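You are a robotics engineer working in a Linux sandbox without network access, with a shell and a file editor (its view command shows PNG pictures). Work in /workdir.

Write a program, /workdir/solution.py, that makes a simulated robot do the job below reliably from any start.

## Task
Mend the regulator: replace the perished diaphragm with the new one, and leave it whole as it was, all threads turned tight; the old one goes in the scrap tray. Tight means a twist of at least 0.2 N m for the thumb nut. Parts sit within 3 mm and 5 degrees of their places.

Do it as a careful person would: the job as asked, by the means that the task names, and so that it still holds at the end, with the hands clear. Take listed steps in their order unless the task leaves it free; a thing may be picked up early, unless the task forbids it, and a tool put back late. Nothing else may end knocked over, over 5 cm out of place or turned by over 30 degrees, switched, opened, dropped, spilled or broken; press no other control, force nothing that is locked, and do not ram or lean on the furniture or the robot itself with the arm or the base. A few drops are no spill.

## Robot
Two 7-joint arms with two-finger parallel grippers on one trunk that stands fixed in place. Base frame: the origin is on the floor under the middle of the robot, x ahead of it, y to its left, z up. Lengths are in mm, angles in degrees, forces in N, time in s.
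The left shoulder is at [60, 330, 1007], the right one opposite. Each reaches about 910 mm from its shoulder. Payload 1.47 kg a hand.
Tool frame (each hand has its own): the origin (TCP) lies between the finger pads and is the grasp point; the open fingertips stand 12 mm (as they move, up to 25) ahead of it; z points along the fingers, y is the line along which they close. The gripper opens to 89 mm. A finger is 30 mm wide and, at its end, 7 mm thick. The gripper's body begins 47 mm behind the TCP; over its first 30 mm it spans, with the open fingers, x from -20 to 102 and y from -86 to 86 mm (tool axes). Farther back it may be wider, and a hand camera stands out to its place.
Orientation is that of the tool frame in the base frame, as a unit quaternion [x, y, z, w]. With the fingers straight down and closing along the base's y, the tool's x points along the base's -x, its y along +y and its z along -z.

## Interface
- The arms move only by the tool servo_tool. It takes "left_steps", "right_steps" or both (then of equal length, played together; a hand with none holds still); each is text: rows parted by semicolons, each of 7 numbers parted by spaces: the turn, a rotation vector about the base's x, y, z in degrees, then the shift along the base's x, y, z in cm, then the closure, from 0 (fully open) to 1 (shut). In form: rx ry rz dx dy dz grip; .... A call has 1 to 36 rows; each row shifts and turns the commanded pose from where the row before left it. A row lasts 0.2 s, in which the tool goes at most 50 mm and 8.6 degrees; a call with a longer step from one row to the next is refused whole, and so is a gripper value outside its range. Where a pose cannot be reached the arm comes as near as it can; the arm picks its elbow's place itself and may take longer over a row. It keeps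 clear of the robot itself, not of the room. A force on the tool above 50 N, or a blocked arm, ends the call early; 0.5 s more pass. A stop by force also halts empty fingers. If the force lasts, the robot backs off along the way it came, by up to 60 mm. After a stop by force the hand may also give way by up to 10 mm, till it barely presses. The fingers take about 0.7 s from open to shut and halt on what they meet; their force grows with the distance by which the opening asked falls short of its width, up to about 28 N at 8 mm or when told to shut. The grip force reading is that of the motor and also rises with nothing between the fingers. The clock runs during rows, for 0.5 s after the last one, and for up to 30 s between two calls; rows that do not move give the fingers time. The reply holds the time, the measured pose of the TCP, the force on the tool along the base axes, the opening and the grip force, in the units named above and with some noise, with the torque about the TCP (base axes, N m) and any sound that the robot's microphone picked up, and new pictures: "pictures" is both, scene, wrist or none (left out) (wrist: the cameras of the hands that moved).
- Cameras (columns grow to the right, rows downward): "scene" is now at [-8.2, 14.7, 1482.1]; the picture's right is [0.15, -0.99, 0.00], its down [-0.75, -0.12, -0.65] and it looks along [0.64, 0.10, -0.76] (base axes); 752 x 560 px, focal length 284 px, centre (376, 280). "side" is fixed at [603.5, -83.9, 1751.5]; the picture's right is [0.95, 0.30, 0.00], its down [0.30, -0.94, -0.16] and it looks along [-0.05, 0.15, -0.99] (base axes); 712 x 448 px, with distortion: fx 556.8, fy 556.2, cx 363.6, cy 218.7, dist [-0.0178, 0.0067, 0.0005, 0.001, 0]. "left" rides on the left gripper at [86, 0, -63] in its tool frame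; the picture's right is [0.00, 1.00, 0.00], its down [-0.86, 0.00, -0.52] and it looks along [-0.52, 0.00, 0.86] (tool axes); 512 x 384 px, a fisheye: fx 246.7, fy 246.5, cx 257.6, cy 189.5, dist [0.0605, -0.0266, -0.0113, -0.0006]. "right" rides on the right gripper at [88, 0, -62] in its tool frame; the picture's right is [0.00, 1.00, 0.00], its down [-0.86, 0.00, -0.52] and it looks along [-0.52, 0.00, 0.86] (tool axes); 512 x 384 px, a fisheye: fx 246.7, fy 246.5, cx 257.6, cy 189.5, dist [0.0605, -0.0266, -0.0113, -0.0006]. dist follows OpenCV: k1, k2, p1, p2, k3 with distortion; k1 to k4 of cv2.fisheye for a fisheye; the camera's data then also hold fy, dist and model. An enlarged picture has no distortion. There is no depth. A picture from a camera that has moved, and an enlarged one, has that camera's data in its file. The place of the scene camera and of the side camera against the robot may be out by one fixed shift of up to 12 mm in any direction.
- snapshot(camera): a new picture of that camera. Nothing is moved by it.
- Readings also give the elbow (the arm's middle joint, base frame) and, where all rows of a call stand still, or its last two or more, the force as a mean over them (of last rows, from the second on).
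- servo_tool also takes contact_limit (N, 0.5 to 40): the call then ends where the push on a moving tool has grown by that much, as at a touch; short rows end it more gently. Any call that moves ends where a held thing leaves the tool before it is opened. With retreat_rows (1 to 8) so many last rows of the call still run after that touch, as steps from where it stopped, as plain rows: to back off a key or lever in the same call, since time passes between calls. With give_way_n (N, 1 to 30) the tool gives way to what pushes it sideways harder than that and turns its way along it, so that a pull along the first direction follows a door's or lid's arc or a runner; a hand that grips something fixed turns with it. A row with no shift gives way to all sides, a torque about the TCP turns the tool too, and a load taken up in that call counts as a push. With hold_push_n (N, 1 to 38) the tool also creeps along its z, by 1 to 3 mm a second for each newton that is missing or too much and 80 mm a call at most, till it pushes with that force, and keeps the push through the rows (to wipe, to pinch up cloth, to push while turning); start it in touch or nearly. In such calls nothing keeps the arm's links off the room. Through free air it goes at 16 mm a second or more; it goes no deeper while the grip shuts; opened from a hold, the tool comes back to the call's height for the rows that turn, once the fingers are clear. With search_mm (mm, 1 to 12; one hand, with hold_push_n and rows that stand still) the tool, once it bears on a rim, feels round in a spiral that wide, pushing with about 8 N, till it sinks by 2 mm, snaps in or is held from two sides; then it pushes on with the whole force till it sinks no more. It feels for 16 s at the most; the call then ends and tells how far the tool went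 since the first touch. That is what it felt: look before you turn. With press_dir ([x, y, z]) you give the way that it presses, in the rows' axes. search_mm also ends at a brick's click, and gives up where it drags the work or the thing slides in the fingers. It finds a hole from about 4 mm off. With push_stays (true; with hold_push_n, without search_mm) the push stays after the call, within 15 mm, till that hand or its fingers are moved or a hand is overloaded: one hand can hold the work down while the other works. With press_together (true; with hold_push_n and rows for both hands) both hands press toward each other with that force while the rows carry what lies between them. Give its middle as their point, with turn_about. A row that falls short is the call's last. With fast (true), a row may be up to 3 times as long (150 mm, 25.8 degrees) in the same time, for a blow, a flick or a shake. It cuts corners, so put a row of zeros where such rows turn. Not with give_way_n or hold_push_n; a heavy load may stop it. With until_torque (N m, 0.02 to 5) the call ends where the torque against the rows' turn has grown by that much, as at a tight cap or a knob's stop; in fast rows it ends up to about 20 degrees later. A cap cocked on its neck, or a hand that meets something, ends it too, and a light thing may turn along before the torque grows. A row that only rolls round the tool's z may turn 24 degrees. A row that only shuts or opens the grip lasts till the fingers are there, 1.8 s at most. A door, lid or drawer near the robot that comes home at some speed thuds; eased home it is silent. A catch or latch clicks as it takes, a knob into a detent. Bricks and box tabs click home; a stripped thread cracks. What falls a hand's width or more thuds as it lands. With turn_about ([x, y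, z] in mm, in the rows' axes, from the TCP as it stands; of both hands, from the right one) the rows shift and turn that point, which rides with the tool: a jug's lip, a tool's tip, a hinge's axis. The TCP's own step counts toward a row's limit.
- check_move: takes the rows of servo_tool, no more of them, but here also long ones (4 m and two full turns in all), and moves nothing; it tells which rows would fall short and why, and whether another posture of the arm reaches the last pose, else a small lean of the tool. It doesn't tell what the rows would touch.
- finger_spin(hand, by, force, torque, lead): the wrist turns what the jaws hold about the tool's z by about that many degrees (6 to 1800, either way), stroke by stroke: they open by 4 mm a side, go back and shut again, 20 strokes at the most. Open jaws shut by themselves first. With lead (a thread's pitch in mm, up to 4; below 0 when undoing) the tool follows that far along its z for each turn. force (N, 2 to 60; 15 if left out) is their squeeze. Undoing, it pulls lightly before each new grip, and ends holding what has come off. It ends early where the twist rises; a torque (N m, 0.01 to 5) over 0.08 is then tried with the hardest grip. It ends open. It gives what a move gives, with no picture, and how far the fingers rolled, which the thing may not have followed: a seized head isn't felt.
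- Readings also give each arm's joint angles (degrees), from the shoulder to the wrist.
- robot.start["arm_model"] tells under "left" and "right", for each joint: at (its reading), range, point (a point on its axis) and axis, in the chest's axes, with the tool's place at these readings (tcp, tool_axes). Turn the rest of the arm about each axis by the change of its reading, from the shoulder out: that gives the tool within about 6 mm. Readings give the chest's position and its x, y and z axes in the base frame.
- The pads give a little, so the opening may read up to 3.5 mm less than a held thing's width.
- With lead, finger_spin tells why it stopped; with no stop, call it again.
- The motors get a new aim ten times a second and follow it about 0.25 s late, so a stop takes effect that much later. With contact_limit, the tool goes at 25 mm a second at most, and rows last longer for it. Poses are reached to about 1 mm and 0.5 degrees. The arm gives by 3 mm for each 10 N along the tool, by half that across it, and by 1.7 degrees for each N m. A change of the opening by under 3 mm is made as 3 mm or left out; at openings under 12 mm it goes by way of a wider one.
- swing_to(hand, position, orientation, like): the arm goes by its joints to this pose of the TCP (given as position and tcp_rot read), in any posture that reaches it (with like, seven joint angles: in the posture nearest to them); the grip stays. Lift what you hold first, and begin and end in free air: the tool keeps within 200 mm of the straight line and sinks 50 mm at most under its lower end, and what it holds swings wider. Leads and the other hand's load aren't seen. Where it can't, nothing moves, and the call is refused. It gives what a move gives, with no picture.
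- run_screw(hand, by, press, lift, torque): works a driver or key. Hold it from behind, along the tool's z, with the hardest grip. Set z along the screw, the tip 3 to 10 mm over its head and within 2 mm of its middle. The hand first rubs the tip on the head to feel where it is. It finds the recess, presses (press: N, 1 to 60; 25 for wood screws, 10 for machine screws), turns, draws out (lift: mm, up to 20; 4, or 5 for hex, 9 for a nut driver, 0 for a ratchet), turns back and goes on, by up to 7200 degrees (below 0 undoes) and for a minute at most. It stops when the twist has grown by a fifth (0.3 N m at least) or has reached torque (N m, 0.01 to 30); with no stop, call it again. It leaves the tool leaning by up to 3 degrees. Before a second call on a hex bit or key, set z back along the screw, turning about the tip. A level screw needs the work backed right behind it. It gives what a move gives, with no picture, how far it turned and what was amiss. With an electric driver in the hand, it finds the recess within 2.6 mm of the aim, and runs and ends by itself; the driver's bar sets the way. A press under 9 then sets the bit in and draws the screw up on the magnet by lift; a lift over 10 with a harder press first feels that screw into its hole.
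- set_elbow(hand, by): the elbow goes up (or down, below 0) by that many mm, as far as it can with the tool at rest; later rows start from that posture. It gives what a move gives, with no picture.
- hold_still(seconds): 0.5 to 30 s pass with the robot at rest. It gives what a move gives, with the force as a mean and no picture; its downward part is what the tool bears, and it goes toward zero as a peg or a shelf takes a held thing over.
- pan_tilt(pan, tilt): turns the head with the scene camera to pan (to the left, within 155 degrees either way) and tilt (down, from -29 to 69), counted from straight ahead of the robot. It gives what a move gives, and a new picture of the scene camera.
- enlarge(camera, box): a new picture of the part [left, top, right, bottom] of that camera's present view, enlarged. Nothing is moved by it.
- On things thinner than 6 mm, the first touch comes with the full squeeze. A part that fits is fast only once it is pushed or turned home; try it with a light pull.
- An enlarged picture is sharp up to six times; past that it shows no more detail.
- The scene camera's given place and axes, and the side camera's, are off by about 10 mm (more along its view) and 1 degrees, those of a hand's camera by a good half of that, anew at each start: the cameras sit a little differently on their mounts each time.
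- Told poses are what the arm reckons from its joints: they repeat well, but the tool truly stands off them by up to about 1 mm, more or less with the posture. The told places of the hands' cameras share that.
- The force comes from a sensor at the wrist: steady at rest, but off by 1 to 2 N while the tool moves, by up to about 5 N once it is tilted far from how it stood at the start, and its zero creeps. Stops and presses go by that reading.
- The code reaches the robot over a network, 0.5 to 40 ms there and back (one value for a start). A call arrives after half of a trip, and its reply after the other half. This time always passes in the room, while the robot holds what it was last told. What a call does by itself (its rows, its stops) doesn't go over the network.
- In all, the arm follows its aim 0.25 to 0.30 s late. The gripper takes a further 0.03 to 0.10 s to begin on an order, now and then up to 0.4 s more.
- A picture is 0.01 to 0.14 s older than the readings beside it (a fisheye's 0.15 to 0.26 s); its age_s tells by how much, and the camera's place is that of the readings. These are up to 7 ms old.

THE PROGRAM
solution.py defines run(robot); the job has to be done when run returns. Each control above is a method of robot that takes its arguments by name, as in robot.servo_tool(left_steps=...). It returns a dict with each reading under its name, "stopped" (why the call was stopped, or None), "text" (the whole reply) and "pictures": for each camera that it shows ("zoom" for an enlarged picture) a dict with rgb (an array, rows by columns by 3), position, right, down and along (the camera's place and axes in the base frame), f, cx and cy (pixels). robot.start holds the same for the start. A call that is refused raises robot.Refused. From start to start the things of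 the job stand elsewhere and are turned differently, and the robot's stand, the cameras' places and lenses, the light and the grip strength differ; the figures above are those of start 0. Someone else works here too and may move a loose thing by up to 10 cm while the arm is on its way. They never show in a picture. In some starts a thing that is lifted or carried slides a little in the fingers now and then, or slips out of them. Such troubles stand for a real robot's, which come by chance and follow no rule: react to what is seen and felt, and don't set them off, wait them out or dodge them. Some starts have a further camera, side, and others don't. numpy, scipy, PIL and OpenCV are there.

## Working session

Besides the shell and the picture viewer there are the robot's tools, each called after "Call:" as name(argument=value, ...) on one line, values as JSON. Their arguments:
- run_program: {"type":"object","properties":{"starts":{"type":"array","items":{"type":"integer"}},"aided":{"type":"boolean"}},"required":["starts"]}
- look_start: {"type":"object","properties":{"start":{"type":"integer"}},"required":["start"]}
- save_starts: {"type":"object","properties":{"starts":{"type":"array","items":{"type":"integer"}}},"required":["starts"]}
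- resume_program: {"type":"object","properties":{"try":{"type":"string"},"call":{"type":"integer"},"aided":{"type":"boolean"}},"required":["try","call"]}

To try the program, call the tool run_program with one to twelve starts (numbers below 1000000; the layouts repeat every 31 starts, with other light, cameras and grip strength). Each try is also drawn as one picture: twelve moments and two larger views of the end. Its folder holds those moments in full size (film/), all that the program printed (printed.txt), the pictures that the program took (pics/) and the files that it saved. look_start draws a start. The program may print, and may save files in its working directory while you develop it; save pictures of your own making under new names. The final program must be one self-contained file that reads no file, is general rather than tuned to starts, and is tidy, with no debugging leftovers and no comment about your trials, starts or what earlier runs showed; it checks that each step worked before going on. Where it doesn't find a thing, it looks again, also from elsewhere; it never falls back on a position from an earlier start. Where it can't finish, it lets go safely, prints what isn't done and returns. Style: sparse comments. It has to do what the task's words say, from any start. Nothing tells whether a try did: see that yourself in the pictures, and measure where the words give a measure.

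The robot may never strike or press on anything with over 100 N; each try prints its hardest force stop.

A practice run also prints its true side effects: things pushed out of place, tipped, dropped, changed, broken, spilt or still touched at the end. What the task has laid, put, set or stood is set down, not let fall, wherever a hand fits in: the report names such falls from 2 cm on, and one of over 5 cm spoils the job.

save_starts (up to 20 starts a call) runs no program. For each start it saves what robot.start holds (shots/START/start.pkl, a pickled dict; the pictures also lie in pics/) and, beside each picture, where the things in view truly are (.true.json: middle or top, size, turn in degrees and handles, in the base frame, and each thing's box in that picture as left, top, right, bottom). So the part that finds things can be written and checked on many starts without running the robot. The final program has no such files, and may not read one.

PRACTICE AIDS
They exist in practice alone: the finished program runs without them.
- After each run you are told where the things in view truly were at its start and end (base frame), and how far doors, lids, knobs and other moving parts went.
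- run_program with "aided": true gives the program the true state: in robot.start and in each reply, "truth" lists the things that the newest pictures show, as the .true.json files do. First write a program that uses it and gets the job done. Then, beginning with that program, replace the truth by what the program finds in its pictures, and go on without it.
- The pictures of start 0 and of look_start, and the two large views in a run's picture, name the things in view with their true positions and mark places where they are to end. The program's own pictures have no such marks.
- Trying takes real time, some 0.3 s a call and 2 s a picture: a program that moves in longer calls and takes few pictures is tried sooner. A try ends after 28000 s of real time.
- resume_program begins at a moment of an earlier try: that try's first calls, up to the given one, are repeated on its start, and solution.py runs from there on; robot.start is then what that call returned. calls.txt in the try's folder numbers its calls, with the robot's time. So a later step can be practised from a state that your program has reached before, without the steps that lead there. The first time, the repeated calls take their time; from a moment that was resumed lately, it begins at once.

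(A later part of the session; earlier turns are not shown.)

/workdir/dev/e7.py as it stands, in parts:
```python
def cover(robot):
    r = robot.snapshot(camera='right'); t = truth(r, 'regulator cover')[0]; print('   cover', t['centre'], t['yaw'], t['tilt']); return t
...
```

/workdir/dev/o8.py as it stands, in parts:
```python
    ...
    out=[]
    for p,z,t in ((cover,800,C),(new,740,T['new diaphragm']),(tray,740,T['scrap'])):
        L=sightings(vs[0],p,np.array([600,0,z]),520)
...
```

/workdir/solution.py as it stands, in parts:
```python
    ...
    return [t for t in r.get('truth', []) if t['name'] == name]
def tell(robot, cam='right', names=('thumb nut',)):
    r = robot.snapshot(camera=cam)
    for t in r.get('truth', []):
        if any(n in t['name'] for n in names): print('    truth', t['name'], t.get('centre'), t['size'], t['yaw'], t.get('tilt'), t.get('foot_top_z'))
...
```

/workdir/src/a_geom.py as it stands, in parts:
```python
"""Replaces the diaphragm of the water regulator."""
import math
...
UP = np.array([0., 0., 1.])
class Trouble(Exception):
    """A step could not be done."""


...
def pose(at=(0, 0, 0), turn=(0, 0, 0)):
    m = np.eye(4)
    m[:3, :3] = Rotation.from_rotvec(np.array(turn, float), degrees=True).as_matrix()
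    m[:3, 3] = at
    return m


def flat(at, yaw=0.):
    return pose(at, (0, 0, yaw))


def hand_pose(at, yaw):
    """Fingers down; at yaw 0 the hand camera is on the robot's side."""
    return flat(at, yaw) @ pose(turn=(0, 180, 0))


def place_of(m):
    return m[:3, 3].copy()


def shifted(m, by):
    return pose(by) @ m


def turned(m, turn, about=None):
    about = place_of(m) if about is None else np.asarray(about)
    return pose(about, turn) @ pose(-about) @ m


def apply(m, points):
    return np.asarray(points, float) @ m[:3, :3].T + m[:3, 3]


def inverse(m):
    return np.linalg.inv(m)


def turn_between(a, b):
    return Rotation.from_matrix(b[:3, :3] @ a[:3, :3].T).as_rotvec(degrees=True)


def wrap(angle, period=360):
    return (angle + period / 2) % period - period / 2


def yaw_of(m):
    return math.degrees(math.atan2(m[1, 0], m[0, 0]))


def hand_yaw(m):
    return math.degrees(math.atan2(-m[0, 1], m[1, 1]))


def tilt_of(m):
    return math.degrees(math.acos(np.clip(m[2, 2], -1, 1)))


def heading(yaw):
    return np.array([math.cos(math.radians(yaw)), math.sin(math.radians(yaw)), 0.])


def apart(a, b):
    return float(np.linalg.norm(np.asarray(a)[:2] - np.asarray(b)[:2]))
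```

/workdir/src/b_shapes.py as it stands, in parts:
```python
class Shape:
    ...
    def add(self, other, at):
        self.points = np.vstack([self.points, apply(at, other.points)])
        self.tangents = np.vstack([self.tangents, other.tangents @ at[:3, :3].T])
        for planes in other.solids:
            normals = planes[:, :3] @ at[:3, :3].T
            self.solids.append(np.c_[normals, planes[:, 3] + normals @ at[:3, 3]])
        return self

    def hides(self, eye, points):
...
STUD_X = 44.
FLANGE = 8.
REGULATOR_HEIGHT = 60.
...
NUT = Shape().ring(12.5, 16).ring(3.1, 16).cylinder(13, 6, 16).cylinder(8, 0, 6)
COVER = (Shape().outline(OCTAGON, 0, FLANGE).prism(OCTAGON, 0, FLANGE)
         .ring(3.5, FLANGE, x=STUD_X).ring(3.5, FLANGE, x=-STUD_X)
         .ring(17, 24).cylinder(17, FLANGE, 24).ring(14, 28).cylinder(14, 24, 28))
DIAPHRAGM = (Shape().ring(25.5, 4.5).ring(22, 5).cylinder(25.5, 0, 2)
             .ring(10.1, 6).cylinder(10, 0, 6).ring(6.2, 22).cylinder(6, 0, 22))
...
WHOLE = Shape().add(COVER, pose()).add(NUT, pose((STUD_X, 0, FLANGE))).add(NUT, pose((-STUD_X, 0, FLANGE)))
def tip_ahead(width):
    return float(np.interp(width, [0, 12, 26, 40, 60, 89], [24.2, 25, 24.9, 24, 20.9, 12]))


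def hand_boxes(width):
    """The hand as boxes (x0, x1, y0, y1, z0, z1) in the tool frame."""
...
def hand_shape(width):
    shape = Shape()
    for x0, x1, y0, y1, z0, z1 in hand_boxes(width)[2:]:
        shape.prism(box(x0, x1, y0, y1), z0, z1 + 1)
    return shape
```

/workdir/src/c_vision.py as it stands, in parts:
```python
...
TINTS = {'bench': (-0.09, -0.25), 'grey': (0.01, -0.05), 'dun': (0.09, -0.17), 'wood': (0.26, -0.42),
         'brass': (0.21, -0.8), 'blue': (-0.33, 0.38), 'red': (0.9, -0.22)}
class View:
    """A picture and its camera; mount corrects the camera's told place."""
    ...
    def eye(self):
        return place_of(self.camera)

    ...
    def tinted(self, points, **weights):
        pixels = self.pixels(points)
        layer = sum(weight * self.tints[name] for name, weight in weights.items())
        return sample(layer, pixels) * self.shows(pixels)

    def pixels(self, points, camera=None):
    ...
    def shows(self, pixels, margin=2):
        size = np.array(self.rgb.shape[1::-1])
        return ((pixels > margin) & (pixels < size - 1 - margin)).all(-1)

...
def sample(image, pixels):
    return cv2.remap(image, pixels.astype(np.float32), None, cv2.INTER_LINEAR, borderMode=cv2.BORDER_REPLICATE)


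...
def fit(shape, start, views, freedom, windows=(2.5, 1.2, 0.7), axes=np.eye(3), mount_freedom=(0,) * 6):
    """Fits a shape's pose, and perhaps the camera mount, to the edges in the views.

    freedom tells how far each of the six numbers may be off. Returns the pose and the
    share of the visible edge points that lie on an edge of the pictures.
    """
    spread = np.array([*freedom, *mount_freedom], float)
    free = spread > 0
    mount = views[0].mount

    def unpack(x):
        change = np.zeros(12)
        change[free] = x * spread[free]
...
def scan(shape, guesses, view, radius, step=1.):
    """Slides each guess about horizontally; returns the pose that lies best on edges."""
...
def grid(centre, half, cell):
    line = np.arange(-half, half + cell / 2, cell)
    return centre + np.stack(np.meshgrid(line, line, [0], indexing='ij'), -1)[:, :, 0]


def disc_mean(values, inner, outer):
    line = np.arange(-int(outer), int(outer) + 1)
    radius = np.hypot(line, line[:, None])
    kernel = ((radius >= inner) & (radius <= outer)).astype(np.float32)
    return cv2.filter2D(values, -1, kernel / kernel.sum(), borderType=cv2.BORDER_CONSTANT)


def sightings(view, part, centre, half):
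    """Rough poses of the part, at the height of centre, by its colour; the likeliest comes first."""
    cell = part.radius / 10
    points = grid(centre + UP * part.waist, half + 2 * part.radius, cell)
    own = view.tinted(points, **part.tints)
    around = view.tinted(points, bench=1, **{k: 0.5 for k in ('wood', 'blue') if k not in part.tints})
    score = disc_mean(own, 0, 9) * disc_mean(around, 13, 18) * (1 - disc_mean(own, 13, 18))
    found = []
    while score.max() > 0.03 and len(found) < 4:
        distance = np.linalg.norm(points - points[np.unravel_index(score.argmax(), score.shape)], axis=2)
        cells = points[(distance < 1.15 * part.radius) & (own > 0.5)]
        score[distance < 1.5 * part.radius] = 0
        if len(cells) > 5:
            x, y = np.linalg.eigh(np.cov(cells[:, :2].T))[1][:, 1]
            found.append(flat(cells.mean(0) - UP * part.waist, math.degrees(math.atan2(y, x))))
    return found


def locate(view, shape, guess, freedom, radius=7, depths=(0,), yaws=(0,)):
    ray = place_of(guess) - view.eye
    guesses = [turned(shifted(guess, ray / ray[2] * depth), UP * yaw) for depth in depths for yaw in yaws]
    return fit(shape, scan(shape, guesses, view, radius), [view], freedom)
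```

```bash
cd /workdir && python3 - <<'E'
s=open('src/c_vision.py').read()
a=s.index('def sightings'); b=s.index('def locate')
s=s[:a]+'''def sightings(view, part, centre, half):
    """Rough poses of the part, at the height of centre, by its colour; the likeliest comes first."""
    points = grid(centre + UP * part.waist, half + 2 * part.radius, part.radius / 10)
    own = view.tinted(points, **part.tints)
    around = view.tinted(points, bench=1, **{k: 0.5 for k in ('wood', 'blue') if k not in part.tints})
    score = disc_mean(own, 0, 9) * disc_mean(around, 13, 18) * (1 - disc_mean(own, 13, 18))
    found = []
    while score.max() > 0.03 and len(found) < 4:
        distance = np.linalg.norm(points - points[np.unravel_index(score.argmax(), score.shape)], axis=2)
        cells = points[(distance < 1.2 * part.radius) & (own > 0.5)]
        score[distance < 2.1 * part.radius] = 0
        if len(cells) > 5:
            x, y = np.linalg.eigh(np.cov(cells[:, :2].T))[1][:, 1]
            found.append(flat(cells.mean(0) - UP * part.waist, math.degrees(math.atan2(y, x))))
    return found


def locate(view, shape, guess, freedom, radius=9, depths=(0,), yaws=(0,), axes=np.eye(3)):
    """Searches round the guess, also along the line of sight, and fits the best match."""
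    ray = place_of(guess) - view.eye
    guesses = [turned(shifted(guess, ray / ray[2] * depth), UP * yaw) for depth in depths for yaw in yaws]
    return fit(shape, scan(shape, guesses, view, radius), [view], freedom, axes=axes)
'''
s=s.replace('''        return sample(layer, pixels) * self.shows(pixels)
''','''        hidden = self.blockers.hides(self.eye, points.reshape(-1, 3)).reshape(points.shape[:-1])
        return sample(layer, pixels) * (self.shows(pixels) & ~hidden)
''')
open('src/c_vision.py','w').write(s)
s=open('src/a_geom.py').read()
s=s.replace('''    """A step could not be done."""
''','''    """A step did not go as it should."""
''')
open('src/a_geom.py','w').write(s)
E
cat > src/d_arm.py <<'E'


FULL_WIDTH = 89.
REACH = 716.


class Arm:
    """Tracks one arm's commanded pose (aim) and measured pose (at)."""

    def __init__(self, robot, side):
        self.robot, self.side = robot, side
        self.sign = 1 if side == 'left' else -1
        self.shoulder = np.array([60., 330. * self.sign, 1007.])
        self.read(robot.start)
        self.aim, self.opening = self.at, self.width
        self.lens = robot.start['pictures'][side]
        self.camera_in_tool = inverse(self.at) @ View(self.lens).told
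        self.mount = np.eye(4)
        self.seat = None
        self.held = self.in_hand = None

    def read(self, reply):
        self.at = np.eye(4)
        self.at[:3, :3] = Rotation.from_quat(reply[f'{self.side}_tcp_rot']).as_matrix()
        self.at[:3, 3] = reply[f'{self.side}_position']
        self.width = reply[f'{self.side}_width']
        self.elbow = reply[f'{self.side}_elbow']
        self.torque = reply[f'{self.side}_wrist_torque'][2]
        self.stopped = reply['stopped']
        DEV.read(self, reply)  #D

    def stretch(self, *points):
        return max(apart(point, self.shoulder) for point in points)

    def within_reach(self, point, reach=REACH - 20):
        return point - (point - self.shoulder) * [1, 1, 0] * max(0., 1 - reach / self.stretch(point))

    def yaw_along(self, yaw):
        """Of the two hand yaws along that line, the one that suits the wrist."""
        return 85 * self.sign + wrap(yaw - 85 * self.sign, 180)

    def follow(self, steps, **options):
        """Plays (pose, opening) steps, one to a row; tells whether all were played."""
        for first in range(0, len(steps), 36):
            rows = []
            for goal, opening in steps[first:first + 36]:
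                rows.append([*turn_between(self.aim, goal), *(place_of(goal) - place_of(self.aim)) / 10,
                             np.clip(1 - opening / FULL_WIDTH, 0, 1)])
                self.aim, self.opening = goal, opening
            text = '; '.join(' '.join(f'{v:.4f}' for v in row) for row in rows)
            self.read(self.robot.servo_tool(**{f'{self.side}_steps': text}, **options))
            if self.stopped or 'hold_push_n' in options:
                self.aim = self.at
            if self.held and self.width < self.held.width - 6:
                part, self.held = self.held, None
                part.at, part.astray = self.at @ self.in_hand, True
                raise Trouble(f'the {part.name} slipped out of the fingers')
            if self.stopped:
                return False
        return True

    def line(self, goals, step, turn=8., opening=None):
        steps, start = [], self.aim
        opening = self.opening if opening is None else opening
        for goal in goals:
            shift, rotation = place_of(goal) - place_of(start), turn_between(start, goal)
            count = max(1, math.ceil(max(np.linalg.norm(shift) / step, np.linalg.norm(rotation) / turn)))
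            steps += [(shifted(turned(start, rotation * k), shift * k), opening)
                      for k in np.arange(1, count + 1) / count]
            start = goal
        return steps

    def move(self, *goals, opening=None, step=None):
        """Moves through free air and comes to rest."""
        steps = self.line(goals, step or (25 if self.held else 45), opening=opening)
        if not self.follow(steps + steps[-1:] * 2):
            raise Trouble(f'the {self.side} arm was stopped: {self.stopped}')
        miss = place_of(self.at) - place_of(self.aim)
        if np.linalg.norm(miss) > 6:
            self.aim = self.at
            raise Trouble(f'the {self.side} arm fell short of its goal')
        # Part of each miss is a lasting offset of the command: allow for it from here on.
        self.aim = shifted(turned(self.aim, 0.4 * turn_between(self.aim, self.at)), 0.4 * miss)

    def travel(self, goal, height, opening=None):
        """Moves to the goal, keeping above that height on the way across."""
        corners = [shifted(m, UP * (height - m[2, 3])) for m in (self.aim, goal) if m[2, 3] < height - 1]
        if opening is not None and self.aim[2, 3] < height - 1:
            self.move(corners.pop(0))
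        self.move(*corners, goal, opening=opening)

    def feel(self, goal, limit=3., step=2.):
        """Moves slowly toward the goal; tells whether it touched something on the way."""
        steps = self.line([goal], step)
        return not self.follow(steps + steps[-1:], contact_limit=limit)

    def jaws(self, opening):
        self.held = None
        self.follow([(self.aim, opening)])

    def stroke(self, grip_at, end, opening, turn, **options):
        """Opens, goes to grip_at, shuts and turns to end; tells whether it got there."""
        back = self.line([grip_at], 5, 22.6, opening)
        steps = [(self.aim, opening)] + back + back[-1:] + [(grip_at, 0.)]
        start, self.aim = self.aim, grip_at
        ahead = self.line([end], 5, turn, 0.)
        self.aim = start
        return self.follow(steps + ahead + ahead[-1:], **options)

    def raise_elbow(self):
        if self.sign * self.elbow[1] > abs(self.shoulder[1]) + 50:
            self.read(self.robot.set_elbow(hand=self.side, by=60))
            self.aim = self.at

    def look(self, point=None, size=None):
        """A picture from the hand: all that it sees, or a square of that size round the point."""
        if point is None:
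            picture = self.robot.snapshot(camera=self.side)['pictures'][self.side]
        else:
            camera = self.at @ self.camera_in_tool @ self.mount
            half = np.clip(0.5 * size * self.lens['f'] / np.linalg.norm(point - place_of(camera)), 45, 150)
            bounds = np.array(self.lens['rgb'].shape[1::-1])
            centre = np.clip(View(self.lens).pixels(point, camera), half, bounds - half)
            frame = [int(v) for v in (*(centre - half), *(centre + half))]
            picture = self.robot.enlarge(camera=self.side, box=frame)['pictures']['zoom']
        view = View(picture, self.mount)
        view.blockers.add(hand_shape(self.width), self.at)
        return view
E
cat > src/e_job.py <<'E'


NOMINAL_BENCH = 740.
SEAT_DEPTH = 5.
STUD_TOP = 17.8
PITCH = 1.
TRAY_FLOOR = 4.
FINAL_TORQUE = 0.33
TRIES = 6


class Part:
    """width is what the fingers grip; hold is the height of the TCP over its foot then."""

    def __init__(self, name, shape, tints, radius, height, waist, width=0., hold=0., is_round=True):
        self.name, self.shape, self.tints = name, shape, tints
        self.radius, self.height, self.waist = radius, height, waist
        self.width, self.hold, self.is_round = width, hold, is_round
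        self.at = None
        self.astray = False
        self.homes = {}

    def middle(self, at=None):
        return apply(self.at if at is None else at, UP * self.waist)


class Job:
    def __init__(self, robot):
        self.robot = robot
        self.arms = [Arm(robot, 'left'), Arm(robot, 'right')]
        self.busy = list(self.arms)
        self.nuts = [Part('thumb nut', NUT, {'brass': 1}, 13, 16, 14, 26, 28) for _ in range(2)]
        self.cover = Part('cover', COVER, {'blue': 1}, 57, 28, 10, 34, 35.5, is_round=False)
        self.old = Part('old diaphragm', DIAPHRAGM, {'dun': 1, 'grey': 0.7}, 25.5, 22, 5, 12, 34)
        self.new = Part('new diaphragm', DIAPHRAGM, {'red': 1}, 25.5, 22, 5, 12, 34)
        self.tray = Part('scrap tray', None, {'grey': 1, 'dun': 1}, 65, 28, 18)
        self.things = [*self.nuts, self.cover, self.old, self.new, self.tray]
        self.seat = flat((600, 0, NOMINAL_BENCH + REGULATOR_HEIGHT))
        self.scene_error = np.zeros(3)

    @property
    def bench(self):
        return self.seat[2, 3] - REGULATOR_HEIGHT

    @property
    def clear(self):
        """The TCP's height at which a held part passes over the regulator."""
        return self.seat[2, 3] + 73

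    def on_bench(self, point):
        return np.array([point[0], point[1], self.bench])

    def home(self, part, arm):
        if arm in part.homes:
            return part.homes[arm]
        if part in self.nuts:
            return arm.seat @ pose((STUD_X * (1 - 2 * self.nuts.index(part)), 0, FLANGE))
        return arm.seat @ pose(UP * (0 if part is self.cover else -SEAT_DEPTH))

    # Arms

    def stow(self, keep=None):
        for arm in self.busy:
            if arm is not keep:
                arm.raise_elbow()
                rest = hand_pose((400, 290 if arm.sign > 0 else -380, 1030), 45 * arm.sign)
                arm.travel(rest, self.clear + 20)
        self.busy = [keep] if keep else []

    def arm_for(self, *points):
        """The arm that reaches all points best, or None."""
        arm = min(self.arms, key=lambda arm: arm.stretch(*points) - 15 * (arm in self.busy and arm.stretch(*points) < REACH - 20))
        return arm if arm.stretch(*points) < REACH else None

    def nearest_arm(self, point):
        return min(self.arms, key=lambda arm: arm.stretch(point))

    def overlook(self, arm, point, height, yaw=None, opening=None):
        """Brings the hand camera nearly over the point."""
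        self.stow(keep=arm)
        yaw = 75 * arm.sign if yaw is None else yaw
        tcp = arm.within_reach(np.array([*point[:2], height]) + 45 * heading(yaw))
        arm.travel(hand_pose(tcp, yaw), self.clear, opening)

    # Finding things

    def survey(self, pan=0):
        self.stow()
        whole = View(self.robot.pan_tilt(pan=pan, tilt=48)['pictures']['scene'])
        corners = [(x, y, self.bench) for x in (470, 850) for y in (-560, 560)]
        pixels = np.clip(whole.pixels(corners), 0, whole.rgb.shape[1::-1])
        frame = [int(v) for v in (*pixels.min(0), *pixels.max(0))]
        view = View(self.robot.enlarge(camera='scene', box=frame)['pictures']['zoom'])
        view.told = shifted(view.told, -self.scene_error)
        return view

    def candidates(self, view, part, centre, half):
        """Sightings that an arm could get at and that are not another known thing."""
        others = [place_of(other.at) for other in self.things
                  if other is not part and other.at is not None and other.tints == part.tints and not other.astray]
        return [at for at in sightings(view, part, centre, half)
                if self.nearest_arm(place_of(at)).stretch(place_of(at)) < REACH + 60
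                and all(apart(place_of(at), other) > 1.6 * part.radius for other in others)]

    def search(self, part, level):
        """Yields rough poses of the part, looking from the head and then from the hands."""
        centre = np.array([600, 0, level])
        yield from self.candidates(self.survey(), part, centre, 520)
        for y in (0, -200, 200, -380):
            point = np.array([self.seat[0, 3], self.seat[1, 3] + y, level])
            arm = self.nearest_arm(point)
            self.overlook(arm, point, self.clear + 70, opening=FULL_WIDTH)
            yield from self.candidates(arm.look(), part, point, 220)

    def see_regulator(self, arm, guess):
        """The whole regulator in one picture of the hand camera, which may be uncalibrated."""
        view = arm.look(place_of(guess), 240)
        for rough in sightings(view, self.cover, place_of(guess), 40)[:1]:
            rough = flat(place_of(rough), yaw_of(guess) + wrap(yaw_of(rough) - yaw_of(guess), 180))
            at, support = locate(view, WHOLE, rough, (5, 5, 8, 0, 0, 3), 12, range(-16, 17, 8), range(-12, 13, 4))
            DEV.log('  regulator', arm.side, DEV.show(at), round(support, 2))  #D
            if support > 0.5:
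                return view, at
        return view, None

    def calibrate(self, arm, guess):
        """Finds the regulator and the camera's true mount together, from several sides."""
        views, poses = [], []
        for yaw, height in ((85, 55), (45, 25), (10, 30), (125, 25), (90, 0), (65, 45), (105, 40)):
            if len(views) < 5:
                self.overlook(arm, place_of(guess), self.clear + height, yaw * arm.sign, 70)
                view, at = self.see_regulator(arm, guess)
                if at is not None:
                    views.append(view)
                    poses.append(at)
                    guess = flat((*place_of(at)[:2], guess[2, 3]), yaw_of(at))
                elif not views:
                    break
        if len(views) < 3:
            return False
        equations = np.vstack([np.c_[view.told[:3, :3], -np.eye(3)] for view in views] + [0.05 * np.eye(3, 6)])
        solved = np.linalg.lstsq(equations, np.r_[-np.ravel([place_of(at) for at in poses]), 0, 0, 0], rcond=None)[0]
        seat, mount = flat(solved[3:], np.median([yaw_of(at) for at in poses])), pose(solved[:3])
        height = self.feel_seat(arm, seat) if all(a.seat is None for a in self.arms) else self.seat[2, 3]
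        rise = UP * (height - seat[2, 3])
        for view in views:
            view.mount = mount @ pose(view.told[:3, :3].T @ rise)
        seat, support = fit(WHOLE, shifted(seat, rise), views, (5, 5, 0, 0, 0, 2), (2.5, 1.2, 0.7, 0.7),
                            mount_freedom=(5, 5, 5, 0.7, 0.7, 0.7))
        DEV.log('calibrated', arm.side, DEV.show(seat), round(support, 2), len(views), place_of(views[0].mount).round(1))  #D
        if support > 0.5:
            arm.seat, arm.mount = seat, views[0].mount
        return support > 0.5

    def feel_seat(self, arm, seat):
        """Touches the top of the cover, since pictures from above leave its height open."""
        top = place_of(seat) + UP * (self.cover.height + tip_ahead(0))
        top = arm.within_reach(top, max(REACH - 10, arm.stretch(top) - 10))
        arm.travel(hand_pose(top + UP * 25, arm.yaw_along(yaw_of(seat))), self.clear, 0.)
        if not arm.feel(shifted(arm.aim, UP * -50)):
            raise Trouble('the cover was not felt where it was seen')
        height = arm.at[2, 3] - self.cover.height - tip_ahead(0)
        arm.move(shifted(arm.aim, UP * 20))
        return height

    def get_bearings(self):
        for rough in self.search(self.cover, self.seat[2, 3]):
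            first = self.nearest_arm(place_of(rough))
            if self.calibrate(first, rough):
                break
        else:
            raise Trouble('the regulator was not found')
        self.seat = first.seat
        second = self.arms[1 - self.arms.index(first)]
        if not self.calibrate(second, self.seat):
            raise Trouble(f'the {second.side} hand camera could not be calibrated')
        for part in (*self.nuts, self.cover, self.old):
            part.at = self.home(part, first)
        for rough in sightings(self.survey(), self.cover, place_of(self.seat), 40)[:1]:
            self.scene_error = place_of(rough) - place_of(self.seat)

    # Keeping the hand clear of things

    def obstacles(self, but):
        """Upright cylinders (x, y, top, radius)."""
        regulator = [(x, 0, 20 - REGULATOR_HEIGHT, 50) for x in range(-70, 71, 20)]
        regulator += [(x, 0, 0, 16) for x in (-90, -65, 65, 90)] + [(0, 0, 0, 33)]
        regulator += [(x, 0, STUD_TOP, 4) for x in (-STUD_X, STUD_X)]
        found = [(*apply(self.seat, c[:3]), c[3]) for c in regulator]
        for part in self.things:
            if part is not but and part.at is not None:
                spread = (0,) if part.is_round else (-25, 0, 25)
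                found += [(*apply(part.at, (x, 0, part.height)), part.radius - max(spread)) for x in spread]
        return np.array(found)

    def room(self, tool, part):
        """The gap between the hand, opened round the part, and the nearest other thing."""
        points = apply(tool, hand_points(part.width + 12))
        cylinders = self.obstacles(but=part)
        beside = np.linalg.norm(points[:, None, :2] - cylinders[:, :2], axis=2) - cylinders[:, 3]
        return np.maximum(beside, points[:, 2:] - cylinders[:, 2]).min()

    def grasp(self, arm, part, at, view=None):
        """The tool pose that holds the part at that pose with the most room."""
        middle = arm.yaw_along(yaw_of(at if not part.is_round else self.seat))
        if part in self.nuts and self.stud_under(at) is not None:
            return hand_pose(apply(at, UP * part.hold), middle)
        span = range(-75, 46, 15) if part.is_round else range(-45, 46, 15)
        yaws = [middle + arm.sign * k for k in span if 10 <= arm.sign * middle + k <= 150]
        lean = pose(turn=leaning(at))

        def merit(tool):
            under = apply(tool, hand_points(part.width + 12)) * [1, 1, 0] + UP * self.bench
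            cards = view.tinted(under[None], grey=1).mean() if view else 0
            return min(self.room(tool, part), 12) - 0.05 * abs(hand_yaw(tool) - middle) - 20 * cards

        return max((shifted(lean @ hand_pose(UP * part.hold, yaw), place_of(at)) for yaw in yaws), key=merit)

    def stud_under(self, at):
        for x in (STUD_X, -STUD_X):
            stud = apply(self.seat, (x, 0, FLANGE))
            if apart(stud, place_of(at)) < 4 and abs(at[2, 3] - stud[2]) < 12:
                return stud
        return None

    def free_spot(self, part, arms):
        """A bare place on the bench, near the part, that these arms reach."""
        view = self.survey()
        cell = 5.
        points = grid(self.on_bench(place_of(self.seat)), 400, cell)
        bare = disc_mean(view.tinted(points, bench=1), 0, 2) > 0.5
        gap = cv2.distanceTransform(bare.astype(np.uint8), cv2.DIST_L2, 5) * cell
        if not part.is_round:
            ends = [np.roll(gap, np.round(k * heading(yaw_of(self.seat))[:2] / cell).astype(int), (0, 1)) for k in (-25, 25)]
            gap = np.minimum(gap, np.minimum(*ends)) - 10
        cost = np.linalg.norm(points - self.on_bench(place_of(part.at)), axis=2) - 3 * np.minimum(gap, 75)
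        usable = gap > 38
        for arm in arms:
            usable &= np.linalg.norm((points - arm.shoulder)[..., :2], axis=2) < REACH - 25
        for point in points[usable][np.argsort(cost[usable])][:600:3]:
            spot = flat(point, yaw_of(self.seat))
            if all(self.room(self.grasp(arm, part, spot), part) > 10 for arm in arms):
                return spot
        raise Trouble(f'there is no free place for the {part.name}')

    # Taking and leaving parts

    def recognise(self, view, part, guess):
        """The part's pose near the guess in a hand's picture, or None."""
        yaws = (0,) if part.is_round else range(-8, 9, 4)
        at, support = locate(view, part.shape, guess, (4, 4, 2, 0, 0, 0 if part.is_round else 3), yaws=yaws)
        DEV.log('  see', part.name, DEV.show(at), round(support, 2), round(colour_share(view, part, at), 2))  #D
        return at if support > 0.55 and colour_share(view, part, at) > 0.5 else None

    def find(self, part):
        """Looks for the part where it was last, then round about, then everywhere."""
        def places():
            if part.at is not None:
                yield part.at
            yield from self.search(part, self.bench)

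        for place in places():
            arm = self.arm_for(place_of(place)) or self.nearest_arm(place_of(place))
            self.overlook(arm, place_of(place), self.clear, opening=60)
            at = self.recognise(arm.look(part.middle(place), 2 * part.radius + 50), part, place)
            if at is None:
                centre = self.on_bench(place_of(place))
                for rough in self.candidates(arm.look(), part, centre, 130):
                    self.overlook(arm, place_of(rough), self.clear, opening=60)
                    at = self.recognise(arm.look(part.middle(rough), 2 * part.radius + 50), part, rough)
                    if at is not None:
                        break
            if at is not None:
                part.at, part.astray = at, False
                return
        raise Trouble(f'the {part.name} was not found')

    def pick(self, arm, part):
        self.stow(keep=arm)
        opening = part.width + 12
        tool = self.grasp(arm, part, part.at)
        arm.travel(shifted(tool, UP * (part.height + 14)), self.clear, opening)
        at = self.recognise(arm.look(part.middle(), 2 * part.radius + 40), part, part.at)
        if at is None:
            part.astray = True
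            raise Trouble(f'the {part.name} is no longer where it was')
        tool = shifted(tool, (place_of(at) - place_of(part.at)) * [1, 1, 0])
        part.at = flat((*place_of(at)[:2], part.at[2, 3]), yaw_of(at))
        arm.move(shifted(tool, UP * (part.height + 4)))
        if arm.feel(tool, 4, 5) and arm.at[2, 3] > tool[2, 3] + 2.5:
            part.astray = True
            raise Trouble(f'the fingers met something on the way to the {part.name}')
        if apart(place_of(part.at), place_of(self.home(part, arm))) < 4 and not part.homes:
            arm.in_hand = inverse(arm.at) @ part.at
            self.see_in_hand(arm, part)
            part.homes[arm] = flat(place_of(arm.at @ arm.in_hand), yaw_of(arm.at @ arm.in_hand))
            DEV.log('home', part.name, DEV.show(part.homes[arm]))  #D
        arm.jaws(0.)
        if not part.width - 4 < arm.width < part.width + 2.5:
            part.astray = True
            raise Trouble(f'the {part.name} is not between the fingers')
        if part in self.nuts and self.stud_under(part.at) is not None:
            self.unscrew(arm, part, tool)
        arm.held, arm.in_hand = part, inverse(arm.at) @ flat(place_of(arm.at) - UP * part.hold, yaw_of(part.at))
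        arm.move(shifted(arm.aim, UP * 22), step=5)

    def see_in_hand(self, arm, part):
        """Measures how the part sits between the fingers."""
        guess = arm.at @ arm.in_hand
        view = arm.look(part.middle(guess), 2 * part.radius + 30)
        yaws = (0,) if part.is_round else range(-12, 13, 4)
        freedom = (3, 1, 1.5, 0.5, 2, 0 if part.is_round else 4)
        at, support = locate(view, part.shape, guess, freedom, 8, (-6, 0, 6), yaws, arm.at[:3, :3])
        DEV.log('  in hand', part.name, DEV.rel(arm, at), round(support, 2))  #D
        if support < 0.45:
            raise Trouble(f'the {part.name} sits askew in the fingers')
        arm.in_hand = inverse(arm.at) @ at

    def release(self, arm, part):
        part.at = arm.at @ arm.in_hand
        arm.jaws(part.width + 12)
        arm.move(shifted(arm.aim, UP * (part.height + 14)), step=10)

    def set_down(self, arm, part, spot):
        tool = self.grasp(arm, part, spot)
        if not part.is_round:
            tool = spot @ inverse(arm.in_hand)
        arm.travel(shifted(tool, UP * 35), self.clear)
        arm.move(shifted(tool, UP * 18))
        touched = arm.feel(shifted(tool, UP * -8))
        DEV.log('set down', part.name, DEV.show(tool), touched, round(arm.at[2, 3] - tool[2, 3], 1))  #D
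        if not touched or arm.at[2, 3] > tool[2, 3] + 14:
            raise Trouble(f'the {part.name} did not come to rest at the height expected')
        self.release(arm, part)
        part.at = flat((*place_of(part.at)[:2], spot[2, 3]), yaw_of(part.at))

    def park(self, part, *next_arms):
        if part.astray:
            self.find(part)
        arm = self.arm_for(place_of(part.at))
        if arm is None:
            raise Trouble(f'the {part.name} is out of reach')
        self.spare = self.free_spot(part, {arm, *next_arms})
        self.pick(arm, part)
        self.set_down(arm, part, self.spare)

    def fetch(self, part, goal):
        """Returns an arm that holds the part and reaches the goal, by way of the bench if need be."""
        if part.astray or part.at is None or part.at[2, 3] < self.bench + 10:
            self.find(part)
        arm = self.arm_for(place_of(part.at), goal)
        for known in part.homes:
            if known.stretch(place_of(part.at), goal) < REACH:
                arm = known
        if arm is None:
            arm = self.nearest_arm(goal)
            self.park(part, arm)
            self.find(part)
        self.pick(arm, part)
        return arm

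    def lower_into_place(self, arm, part, rim, depth):
        """Lowers the held part onto its home, past a rim that high, till it is at most depth over it."""
        home = self.home(part, arm)
        if part.is_round:
            home = flat(place_of(home), yaw_of(flat((0, 0, 0), arm.yaw_along(yaw_of(self.seat))) @ hand_pose((0, 0, 0), 0) @ arm.in_hand))
        else:
            home = flat(place_of(home), yaw_of(home) + 180 * (abs(hand_yaw(home @ inverse(arm.in_hand)) - 85 * arm.sign) > 90))
        arm.travel(shifted(home @ inverse(arm.in_hand), UP * (rim + 14)), self.clear)
        for _ in range(3):
            self.see_in_hand(arm, part)
            tool = home @ inverse(arm.in_hand)
            if tilt_of(tool @ pose(turn=(0, 180, 0))) < 2.5:
                tool = hand_pose((0, 0, 0), hand_yaw(tool))
                tool = shifted(tool, place_of(home) - apply(tool, place_of(arm.in_hand)))
            arm.move(shifted(tool, UP * (rim + 8)))
            arm.move(shifted(tool, UP * (rim + 3)))
            arm.feel(shifted(tool, UP * -4), 4)
            DEV.log('lower', part.name, (place_of(arm.at) - place_of(tool)).round(1))  #D
            if arm.at[2, 3] - tool[2, 3] > depth:
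                arm.follow([(arm.aim, 0.)] * 3, hold_push_n=6, search_mm=3)
                DEV.log('searched', part.name, (place_of(arm.at) - place_of(tool)).round(1))  #D
            if arm.at[2, 3] - tool[2, 3] < depth:
                return tool
            arm.move(shifted(tool, UP * (rim + 14)), step=5)
        raise Trouble(f'the {part.name} did not go into its place')

    # Threads

    def unscrew(self, arm, nut, tool):
        """Turns the nut with a light pull till it comes away."""
        for count in range(45):
            level = shifted(tool, UP * min(count * PITCH / 4, 7))
            if not arm.stroke(turned(level, UP * -45), shifted(turned(level, UP * 45), UP * 4), nut.width + 7, 22.6):
                nut.astray = True
                raise Trouble(f'turning the nut was stopped: {arm.stopped}')
            if arm.at[2, 3] - level[2, 3] > 2.7 and not arm.feel(shifted(arm.aim, UP * 4), 4):
                DEV.log('free after', count + 1, DEV.show(arm.at), arm.width)  #D
                return
        raise Trouble('the nut does not come off')

    def screw_on(self, nut):
        arm = self.fetch(nut, place_of(self.home(nut, self.arms[0])))
        tool = self.lower_into_place(arm, nut, STUD_TOP - FLANGE, 8)
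        axis = place_of(self.home(nut, arm))
        start = arm.at[2, 3] - tool[2, 3]
        pressed = shifted(tool, UP * (start - 2.5))
        arm.follow(arm.line([pressed, turned(pressed, UP * 45, axis), turned(pressed, UP * -45, axis)], 2, 15))
        arm.held, nut.at = None, self.home(nut, arm)
        tool = hand_pose(axis + UP * nut.hold, arm.yaw_along(yaw_of(self.seat)))
        for count in range(1, 45):
            level = shifted(tool, UP * max(6 - count * PITCH / 4, 0))
            end = shifted(turned(level, UP * -45), UP * (-3 if count < 4 else -0.5))
            if not arm.stroke(turned(level, UP * 45), end, nut.width + 7, 15, until_torque=0.15):
                break
        DEV.log('run down after', count, DEV.show(arm.at), arm.torque, arm.stopped)  #D
        self.tighten(arm, nut, tool)

    def tighten(self, arm, nut, tool):
        for torque in (FINAL_TORQUE, FINAL_TORQUE, 0.27):
            if not arm.stroke(turned(tool, UP * 25), turned(tool, UP * -35), nut.width + 7, 3, until_torque=torque):
                break
        DEV.log('tight', torque, DEV.show(arm.at), arm.torque, arm.stopped)  #D
        arm.jaws(nut.width + 7)
        arm.move(tool)
        arm.move(shifted(tool, UP * 35), step=10)
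        self.recognise(arm.look(nut.middle(), 70), nut, nut.at)

    # Steps

    def scrap(self):
        if self.tray.at is None:
            self.tray.at = next(self.search(self.tray, self.bench), None)
        arm = self.fetch(self.old, place_of(self.tray.at))
        self.overlook(arm, place_of(self.tray.at), self.clear + 20)
        view = arm.look()
        view.blockers.add(DIAPHRAGM, arm.at @ arm.in_hand)
        self.tray.at = self.candidates(view, self.tray, place_of(self.tray.at), 120)[0]
        DEV.log('tray', DEV.show(self.tray.at))  #D
        self.set_down(arm, self.old, shifted(self.tray.at, UP * TRAY_FLOOR))
        self.recognise(arm.look(self.old.middle(), 120), self.old, self.old.at)

    def fit_part(self, part, rim):
        arm = self.fetch(part, place_of(self.seat))
        self.lower_into_place(arm, part, rim, 2.5)
        self.release(arm, part)
        self.recognise(arm.look(part.middle(), 2 * part.radius + 40), part, self.home(part, arm))

    def let_go(self):
        """Leaves both hands empty and above the work."""
        for arm in self.busy:
            if arm.held:
                arm.move(shifted(arm.aim, UP * max(self.clear - arm.aim[2, 3], 0)), step=10)
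                self.set_down(arm, arm.held, self.spare)
            elif arm.aim[2, 3] < self.clear:
                arm.jaws(max(arm.width + 8 * (arm.opening < 5), 20))
                arm.move(shifted(arm.aim, UP * (self.clear - arm.aim[2, 3])), step=10)

    def do(self):
        steps = [('finding the regulator', self.get_bearings),
                 ('taking off the first nut', lambda: self.park(self.nuts[0])),
                 ('taking off the second nut', lambda: self.park(self.nuts[1])),
                 ('taking off the cover', lambda: self.park(self.cover)),
                 ('scrapping the old diaphragm', self.scrap),
                 ('fitting the new diaphragm', lambda: self.fit_part(self.new, SEAT_DEPTH)),
                 ('fitting the cover', lambda: self.fit_part(self.cover, STUD_TOP)),
                 ('fitting the first nut', lambda: self.screw_on(self.nuts[0])),
                 ('fitting the second nut', lambda: self.screw_on(self.nuts[1]))]
        for index, (name, step) in enumerate(steps):
            DEV.log('==', name)  #D
            for _ in range(2):
                try:
                    step()
                    break
                except Trouble as trouble:
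                    print(f'While {name}: {trouble}.')
                    DEV.trouble(self)  #D
                    self.let_go()
            else:
                print('Not done:', ', '.join(name for name, _ in steps[index:]))
                break
        self.stow()
        DEV.end()  #D


def run(robot):
    Job(robot).do()
E
cat >> src/b_shapes.py <<'E'


def hand_points(width):
    return np.array([(x, y, z1) for x0, x1, y0, y1, _, z1 in hand_boxes(width)
                     for x in np.linspace(x0, x1, 2 + int((x1 - x0) / 15))
                     for y in np.linspace(y0, y1, 2 + int((y1 - y0) / 15))])
E
cat >> src/a_geom.py <<'E'


def leaning(m):
    """The least turn that brings the vertical onto the pose's z axis."""
    axis = np.cross(UP, m[:3, 2])
    return axis / (np.linalg.norm(axis) + 1e-9) * tilt_of(m)
E
cat >> src/c_vision.py <<'E'


def colour_share(view, part, at):
    """How much of the part's visible face has the part's colour."""
    a = np.linspace(0, 2 * np.pi, 36, endpoint=False)
    radius = min(0.65 * part.radius, 24)
    points = apply(at, np.c_[radius * np.cos(a), radius * np.sin(a), np.full(len(a), part.waist)])[None]
    return view.tinted(points, **part.tints).sum() / max(view.tinted(points, **dict.fromkeys(TINTS, 1)).sum(), 1)
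E
cat > dev/devlog.py <<'E'


class Dev:
    t = 0; elbow = 0; truth = []; seen = set(); lines = []
    def read(self, arm, r):
        self.t = r['time']; self.elbow = max(self.elbow, r['left_elbow'][1]); self.r = r
        keys = ('time', 'left_', 'right_', 'chest', 'head', 'right joints', 'left joints', 'hardest', 'stops so far')
        x = ' | '.join(l for l in r['text'].split('\n') if not l.startswith(keys))
        if x and self.t > 0: self.log('    reply:', x[:260])
        for k in ('leant', 'thud', 'crack'):
            if k in x and k not in self.seen: self.seen.add(k); print('NOTE t=%.0f' % self.t, x[:150])
    def log(self, *a):
        with open('log.txt', 'a') as f: print('%5.0f' % self.t, *a, file=f)
    def show(self, m):
        up = m[2, 2] > 0
        return '%s y%.1f t%.1f' % (place_of(m).round(1), yaw_of(m) if up else hand_yaw(m), tilt_of(m) if up else 180 - tilt_of(m))
    def rel(self, arm, at):
        g = inverse(arm.at) @ at
        return '%s tilt %s yaw %.1f' % (place_of(g).round(2), np.degrees(g[:2, 2]).round(1), wrap(yaw_of(at) - hand_yaw(arm.at), 180))
    def trouble(self, job):
        import sys
        self.log('TROUBLE', sys.exc_info()[1])
    def end(self):
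        self.log('end; max left elbow y', self.elbow)
DEV = Dev()
E
cat > build.sh <<'E'
#!/bin/bash
# build.sh dev|final
cd /workdir
if [ "$1" = final ]; then cat src/*.py | grep -v '#D$' > solution.py
else (cat src/[a-d]_*.py dev/devlog.py src/e_*.py; [ -n "$2" ] && cat "$2") > solution.py; fi
python3 -m py_compile solution.py && wc -l solution.py
E
chmod +x build.sh && ./build.sh dev
```

```text
1044 solution.py
```

Call:
run_program(starts=[0,1,2,6], aided=true)

```text
start 0: the program ran to its end; ended at 701 s after 274 calls; force stops 0; side effects: none; picture: runs/014_start0/film.png
truly, at the start (base frame, mm): new diaphragm middle [608.0, -197.0, 751.0], turned -146.0 degrees; regulator cover middle [655.0, -20.0, 814.0], turned -90.0 degrees; thumb nut middle [655.0, 24.0, 816.0], turned -90.0 degrees; thumb nut middle [655.0, -64.0, 816.0], turned -90.0 degrees; scrap top [655.0, 250.0, 744.0], turned -90.0 degrees
truly, at the end (base frame, mm): new diaphragm middle [654.0, -20.0, 806.0], turned -146.0 degrees; regulator cover middle [655.0, -21.0, 814.0], turned -89.0 degrees; thumb nut middle [655.0, 24.0, 816.0], turned -75.0 degrees; thumb nut middle [655.0, -64.0, 816.0], turned -75.0 degrees; perished diaphragm middle [655.0, 252.0, 755.0], turned -96.0 degrees; scrap top [655.0, 250.0, 744.0], turned -90.0 degrees; scrap tray middle [655.0, 250.0, 754.0], turned -90.0 degrees

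start 1: the program crashed; ended at 390 s after 163 calls; force stops 0; side effects: wr old is still touched; picture: runs/014_start1/film.png
truly, at the start (base frame, mm): new diaphragm middle [617.0, -86.0, 751.0], turned -117.0 degrees; regulator cover middle [705.0, 80.0, 814.0], turned -90.0 degrees; thumb nut middle [705.0, 124.0, 816.0], turned -90.0 degrees; thumb nut middle [705.0, 36.0, 816.0], turned -90.0 degrees; scrap top [705.0, 350.0, 744.0], turned -90.0 degrees; scrap tray middle [705.0, 350.0, 754.0], turned -90.0 degrees
truly, at the end (base frame, mm): new diaphragm middle [617.0, -86.0, 751.0], turned -117.0 degrees; regulator cover middle [609.0, 200.0, 754.0], turned -86.0 degrees; thumb nut middle [608.0, 110.0, 748.0], turned -132.0 degrees; thumb nut middle [608.0, 34.0, 748.0], turned -115.0 degrees; perished diaphragm middle [700.0, 89.0, 830.0], turned -75.0 degrees; scrap top [705.0, 350.0, 744.0], turned -90.0 degrees; scrap tray middle [705.0, 350.0, 754.0], turned -90.0 degrees; regulator leaflet middle [887.0, 306.0, 873.0], turned -90.0 degrees; milk bar leaflet middle [946.0, -135.0, 873.0], turned 90.0 degrees
While scrapping the old diaphragm: the left arm fell short of its goal.
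Traceback (most recent call last):
  File "solution.py", line 1030, in do
    step()
    ~~~~^^
  File "solution.py", line 997, in scrap
    self.set_down(arm, self.old, shifted(self.tray.at, UP * TRAY_FLOOR))
    ~~~~~~~~~~~~~^^^^^^^^^^^^^^^^^^^^^^^^^^^^^^^^^^^^^^^^^^^^^^^^^^^^^^^
  File "solution.py", line 885, in set_down
    arm.travel(shifted(tool, UP * 35), self.clear)
    ~~~~~~~~~~^^^^^^^^^^^^^^^^^^^^^^^^^^^^^^^^^^^^
  File "solution.py", line 494, in travel
    self.move(*corners, goal, opening=opening)
    ~~~~~~~~~^^^^^^^^^^^^^^^^^^^^^^^^^^^^^^^^^
  File "solution.py", line 485, in move
    raise Trouble(f'the {self.side} arm fell short of its goal')
<run_path>.Trouble: the left arm fell short of its goal

During handling of the above exception, another exception occurred:

Traceback (most recent call last):
  File "solution.py", line 1044, in run
    Job(robot).do()
    ~~~~~~~~~~~~~^^
  File "solution.py", line 1035, in do
    self.let_go()
    ~~~~~~~~~~~^^
  File "solution.py", line 1010, in let_go
    arm.move(shifted(arm.aim, UP * max(self.clear - arm.aim[2, 3], 0)), step=10)
    ~~~~~~~~^^^^^^^^^^^^^^^^^^^^^^^^^^^^^^^^^^^^^^^^^^^^^^^^^^^^^^^^^^^^^^^^^^^^
  File "solution.py", line 485, in move
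    raise Trouble(f'the {self.side} arm fell short of its goal')
<run_path>.Trouble: the left arm fell short of its goal

start 2: the program crashed; ended at 6 s after 5 calls; force stops 0; side effects: none; picture: runs/014_start2/film.png
truly, at the start (base frame, mm): new diaphragm middle [744.0, -109.0, 751.0], turned -40.0 degrees; regulator cover middle [655.0, -120.0, 814.0], turned -90.0 degrees; thumb nut middle [655.0, -76.0, 816.0], turned -90.0 degrees; thumb nut middle [655.0, -164.0, 816.0], turned -90.0 degrees; scrap top [655.0, 150.0, 744.0], turned -90.0 degrees; scrap tray middle [655.0, 150.0, 754.0], turned -90.0 degrees
truly, at the end (base frame, mm): new diaphragm middle [744.0, -109.0, 751.0], turned -40.0 degrees; regulator cover middle [655.0, -120.0, 814.0], turned -90.0 degrees; thumb nut middle [655.0, -76.0, 816.0], turned -90.0 degrees; thumb nut middle [655.0, -164.0, 816.0], turned -90.0 degrees; scrap top [655.0, 150.0, 744.0], turned -90.0 degrees; scrap tray middle [655.0, 150.0, 754.0], turned -90.0 degrees
NOTE t=2 the left forearm leant on something, up to 12 N | stopped in row 7 (left hand): the arm was blocked; the commanded pose is now the measured one
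While finding the regulator: the left arm was stopped: stopped in row 7 (left hand): the arm was blocked; the commanded pose is now the measured one.
While finding the regulator: the left arm was stopped: stopped in row 2 (left hand): the arm was blocked (forearm on something outside); the commanded pose is now the measured one.
Not done: finding the regulator, taking off the first nut, taking off the second nut, taking off the cover, scrapping the old diaphragm, fitting the new diaphragm, fitting the cover, fitting the first nut, fitting the second nut
Traceback (most recent call last):
  File "solution.py", line 1044, in run
    Job(robot).do()
    ~~~~~~~~~~~~~^^
  File "solution.py", line 1039, in do
    self.stow()
    ~~~~~~~~~^^
  File "solution.py", line 624, in stow
    arm.travel(rest, self.clear + 20)
    ~~~~~~~~~~^^^^^^^^^^^^^^^^^^^^^^^
  File "solution.py", line 494, in travel
    self.move(*corners, goal, opening=opening)
    ~~~~~~~~~^^^^^^^^^^^^^^^^^^^^^^^^^^^^^^^^^
  File "solution.py", line 481, in move
    raise Trouble(f'the {self.side} arm was stopped: {self.stopped}')
<run_path>.Trouble: the left arm was stopped: stopped in row 3 (left hand): the arm was blocked; the commanded pose is now the measured one

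start 6: the program crashed; ended at 411 s after 180 calls; force stops 0; side effects: wr new is still touched; picture: runs/014_start6/film.png
truly, at the start (base frame, mm): new diaphragm middle [532.0, 21.0, 751.0], turned -68.0 degrees; regulator cover middle [655.0, 30.0, 814.0], turned -90.0 degrees; thumb nut middle [655.0, 74.0, 816.0], turned -90.0 degrees; thumb nut middle [655.0, -14.0, 816.0], turned -90.0 degrees; scrap top [655.0, 300.0, 744.0], turned -90.0 degrees
truly, at the end (base frame, mm): new diaphragm middle [558.0, 134.0, 778.0], turned -68.0 degrees; regulator cover middle [558.0, 134.0, 754.0], turned -90.0 degrees; thumb nut middle [671.0, 198.0, 748.0], turned -112.0 degrees; thumb nut middle [556.0, -103.0, 748.0], turned -53.0 degrees; perished diaphragm middle [656.0, 300.0, 755.0], turned -90.0 degrees; scrap top [655.0, 300.0, 744.0], turned -90.0 degrees; scrap tray middle [655.0, 300.0, 754.0], turned -90.0 degrees; regulator leaflet middle [879.0, 267.0, 873.0], turned -93.0 degrees
While taking off the first nut: the thumb nut slipped out of the fingers.
While fitting the new diaphragm: the new diaphragm sits askew in the fingers.
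Traceback (most recent call last):
  File "solution.py", line 1030, in do
    step()
    ~~~~^^
  File "solution.py", line 1022, in <lambda>
    ('fitting the new diaphragm', lambda: self.fit_part(self.new, SEAT_DEPTH)),
                                          ~~~~~~~~~~~~~^^^^^^^^^^^^^^^^^^^^^^
  File "solution.py", line 1002, in fit_part
    self.lower_into_place(arm, part, rim, 2.5)
    ~~~~~~~~~~~~~~~~~~~~~^^^^^^^^^^^^^^^^^^^^^
  File "solution.py", line 928, in lower_into_place
    self.see_in_hand(arm, part)
    ~~~~~~~~~~~~~~~~^^^^^^^^^^^
  File "solution.py", line 873, in see_in_hand
    raise Trouble(f'the {part.name} sits askew in the fingers')
<run_path>.Trouble: the new diaphragm sits askew in the fingers

During handling of the above exception, another exception occurred:

Traceback (most recent call last):
  File "solution.py", line 1044, in run
    Job(robot).do()
    ~~~~~~~~~~~~~^^
  File "solution.py", line 1035, in do
    self.let_go()
    ~~~~~~~~~~~^^
  File "solution.py", line 1011, in let_go
    self.set_down(arm, arm.held, self.spare)
    ~~~~~~~~~~~~~^^^^^^^^^^^^^^^^^^^^^^^^^^^
  File "solution.py", line 886, in set_down
    arm.move(shifted(tool, UP * 18))
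    ~~~~~~~~^^^^^^^^^^^^^^^^^^^^^^^^
  File "solution.py", line 485, in move
    raise Trouble(f'the {self.side} arm fell short of its goal')
<run_path>.Trouble: the left arm fell short of its goal
```

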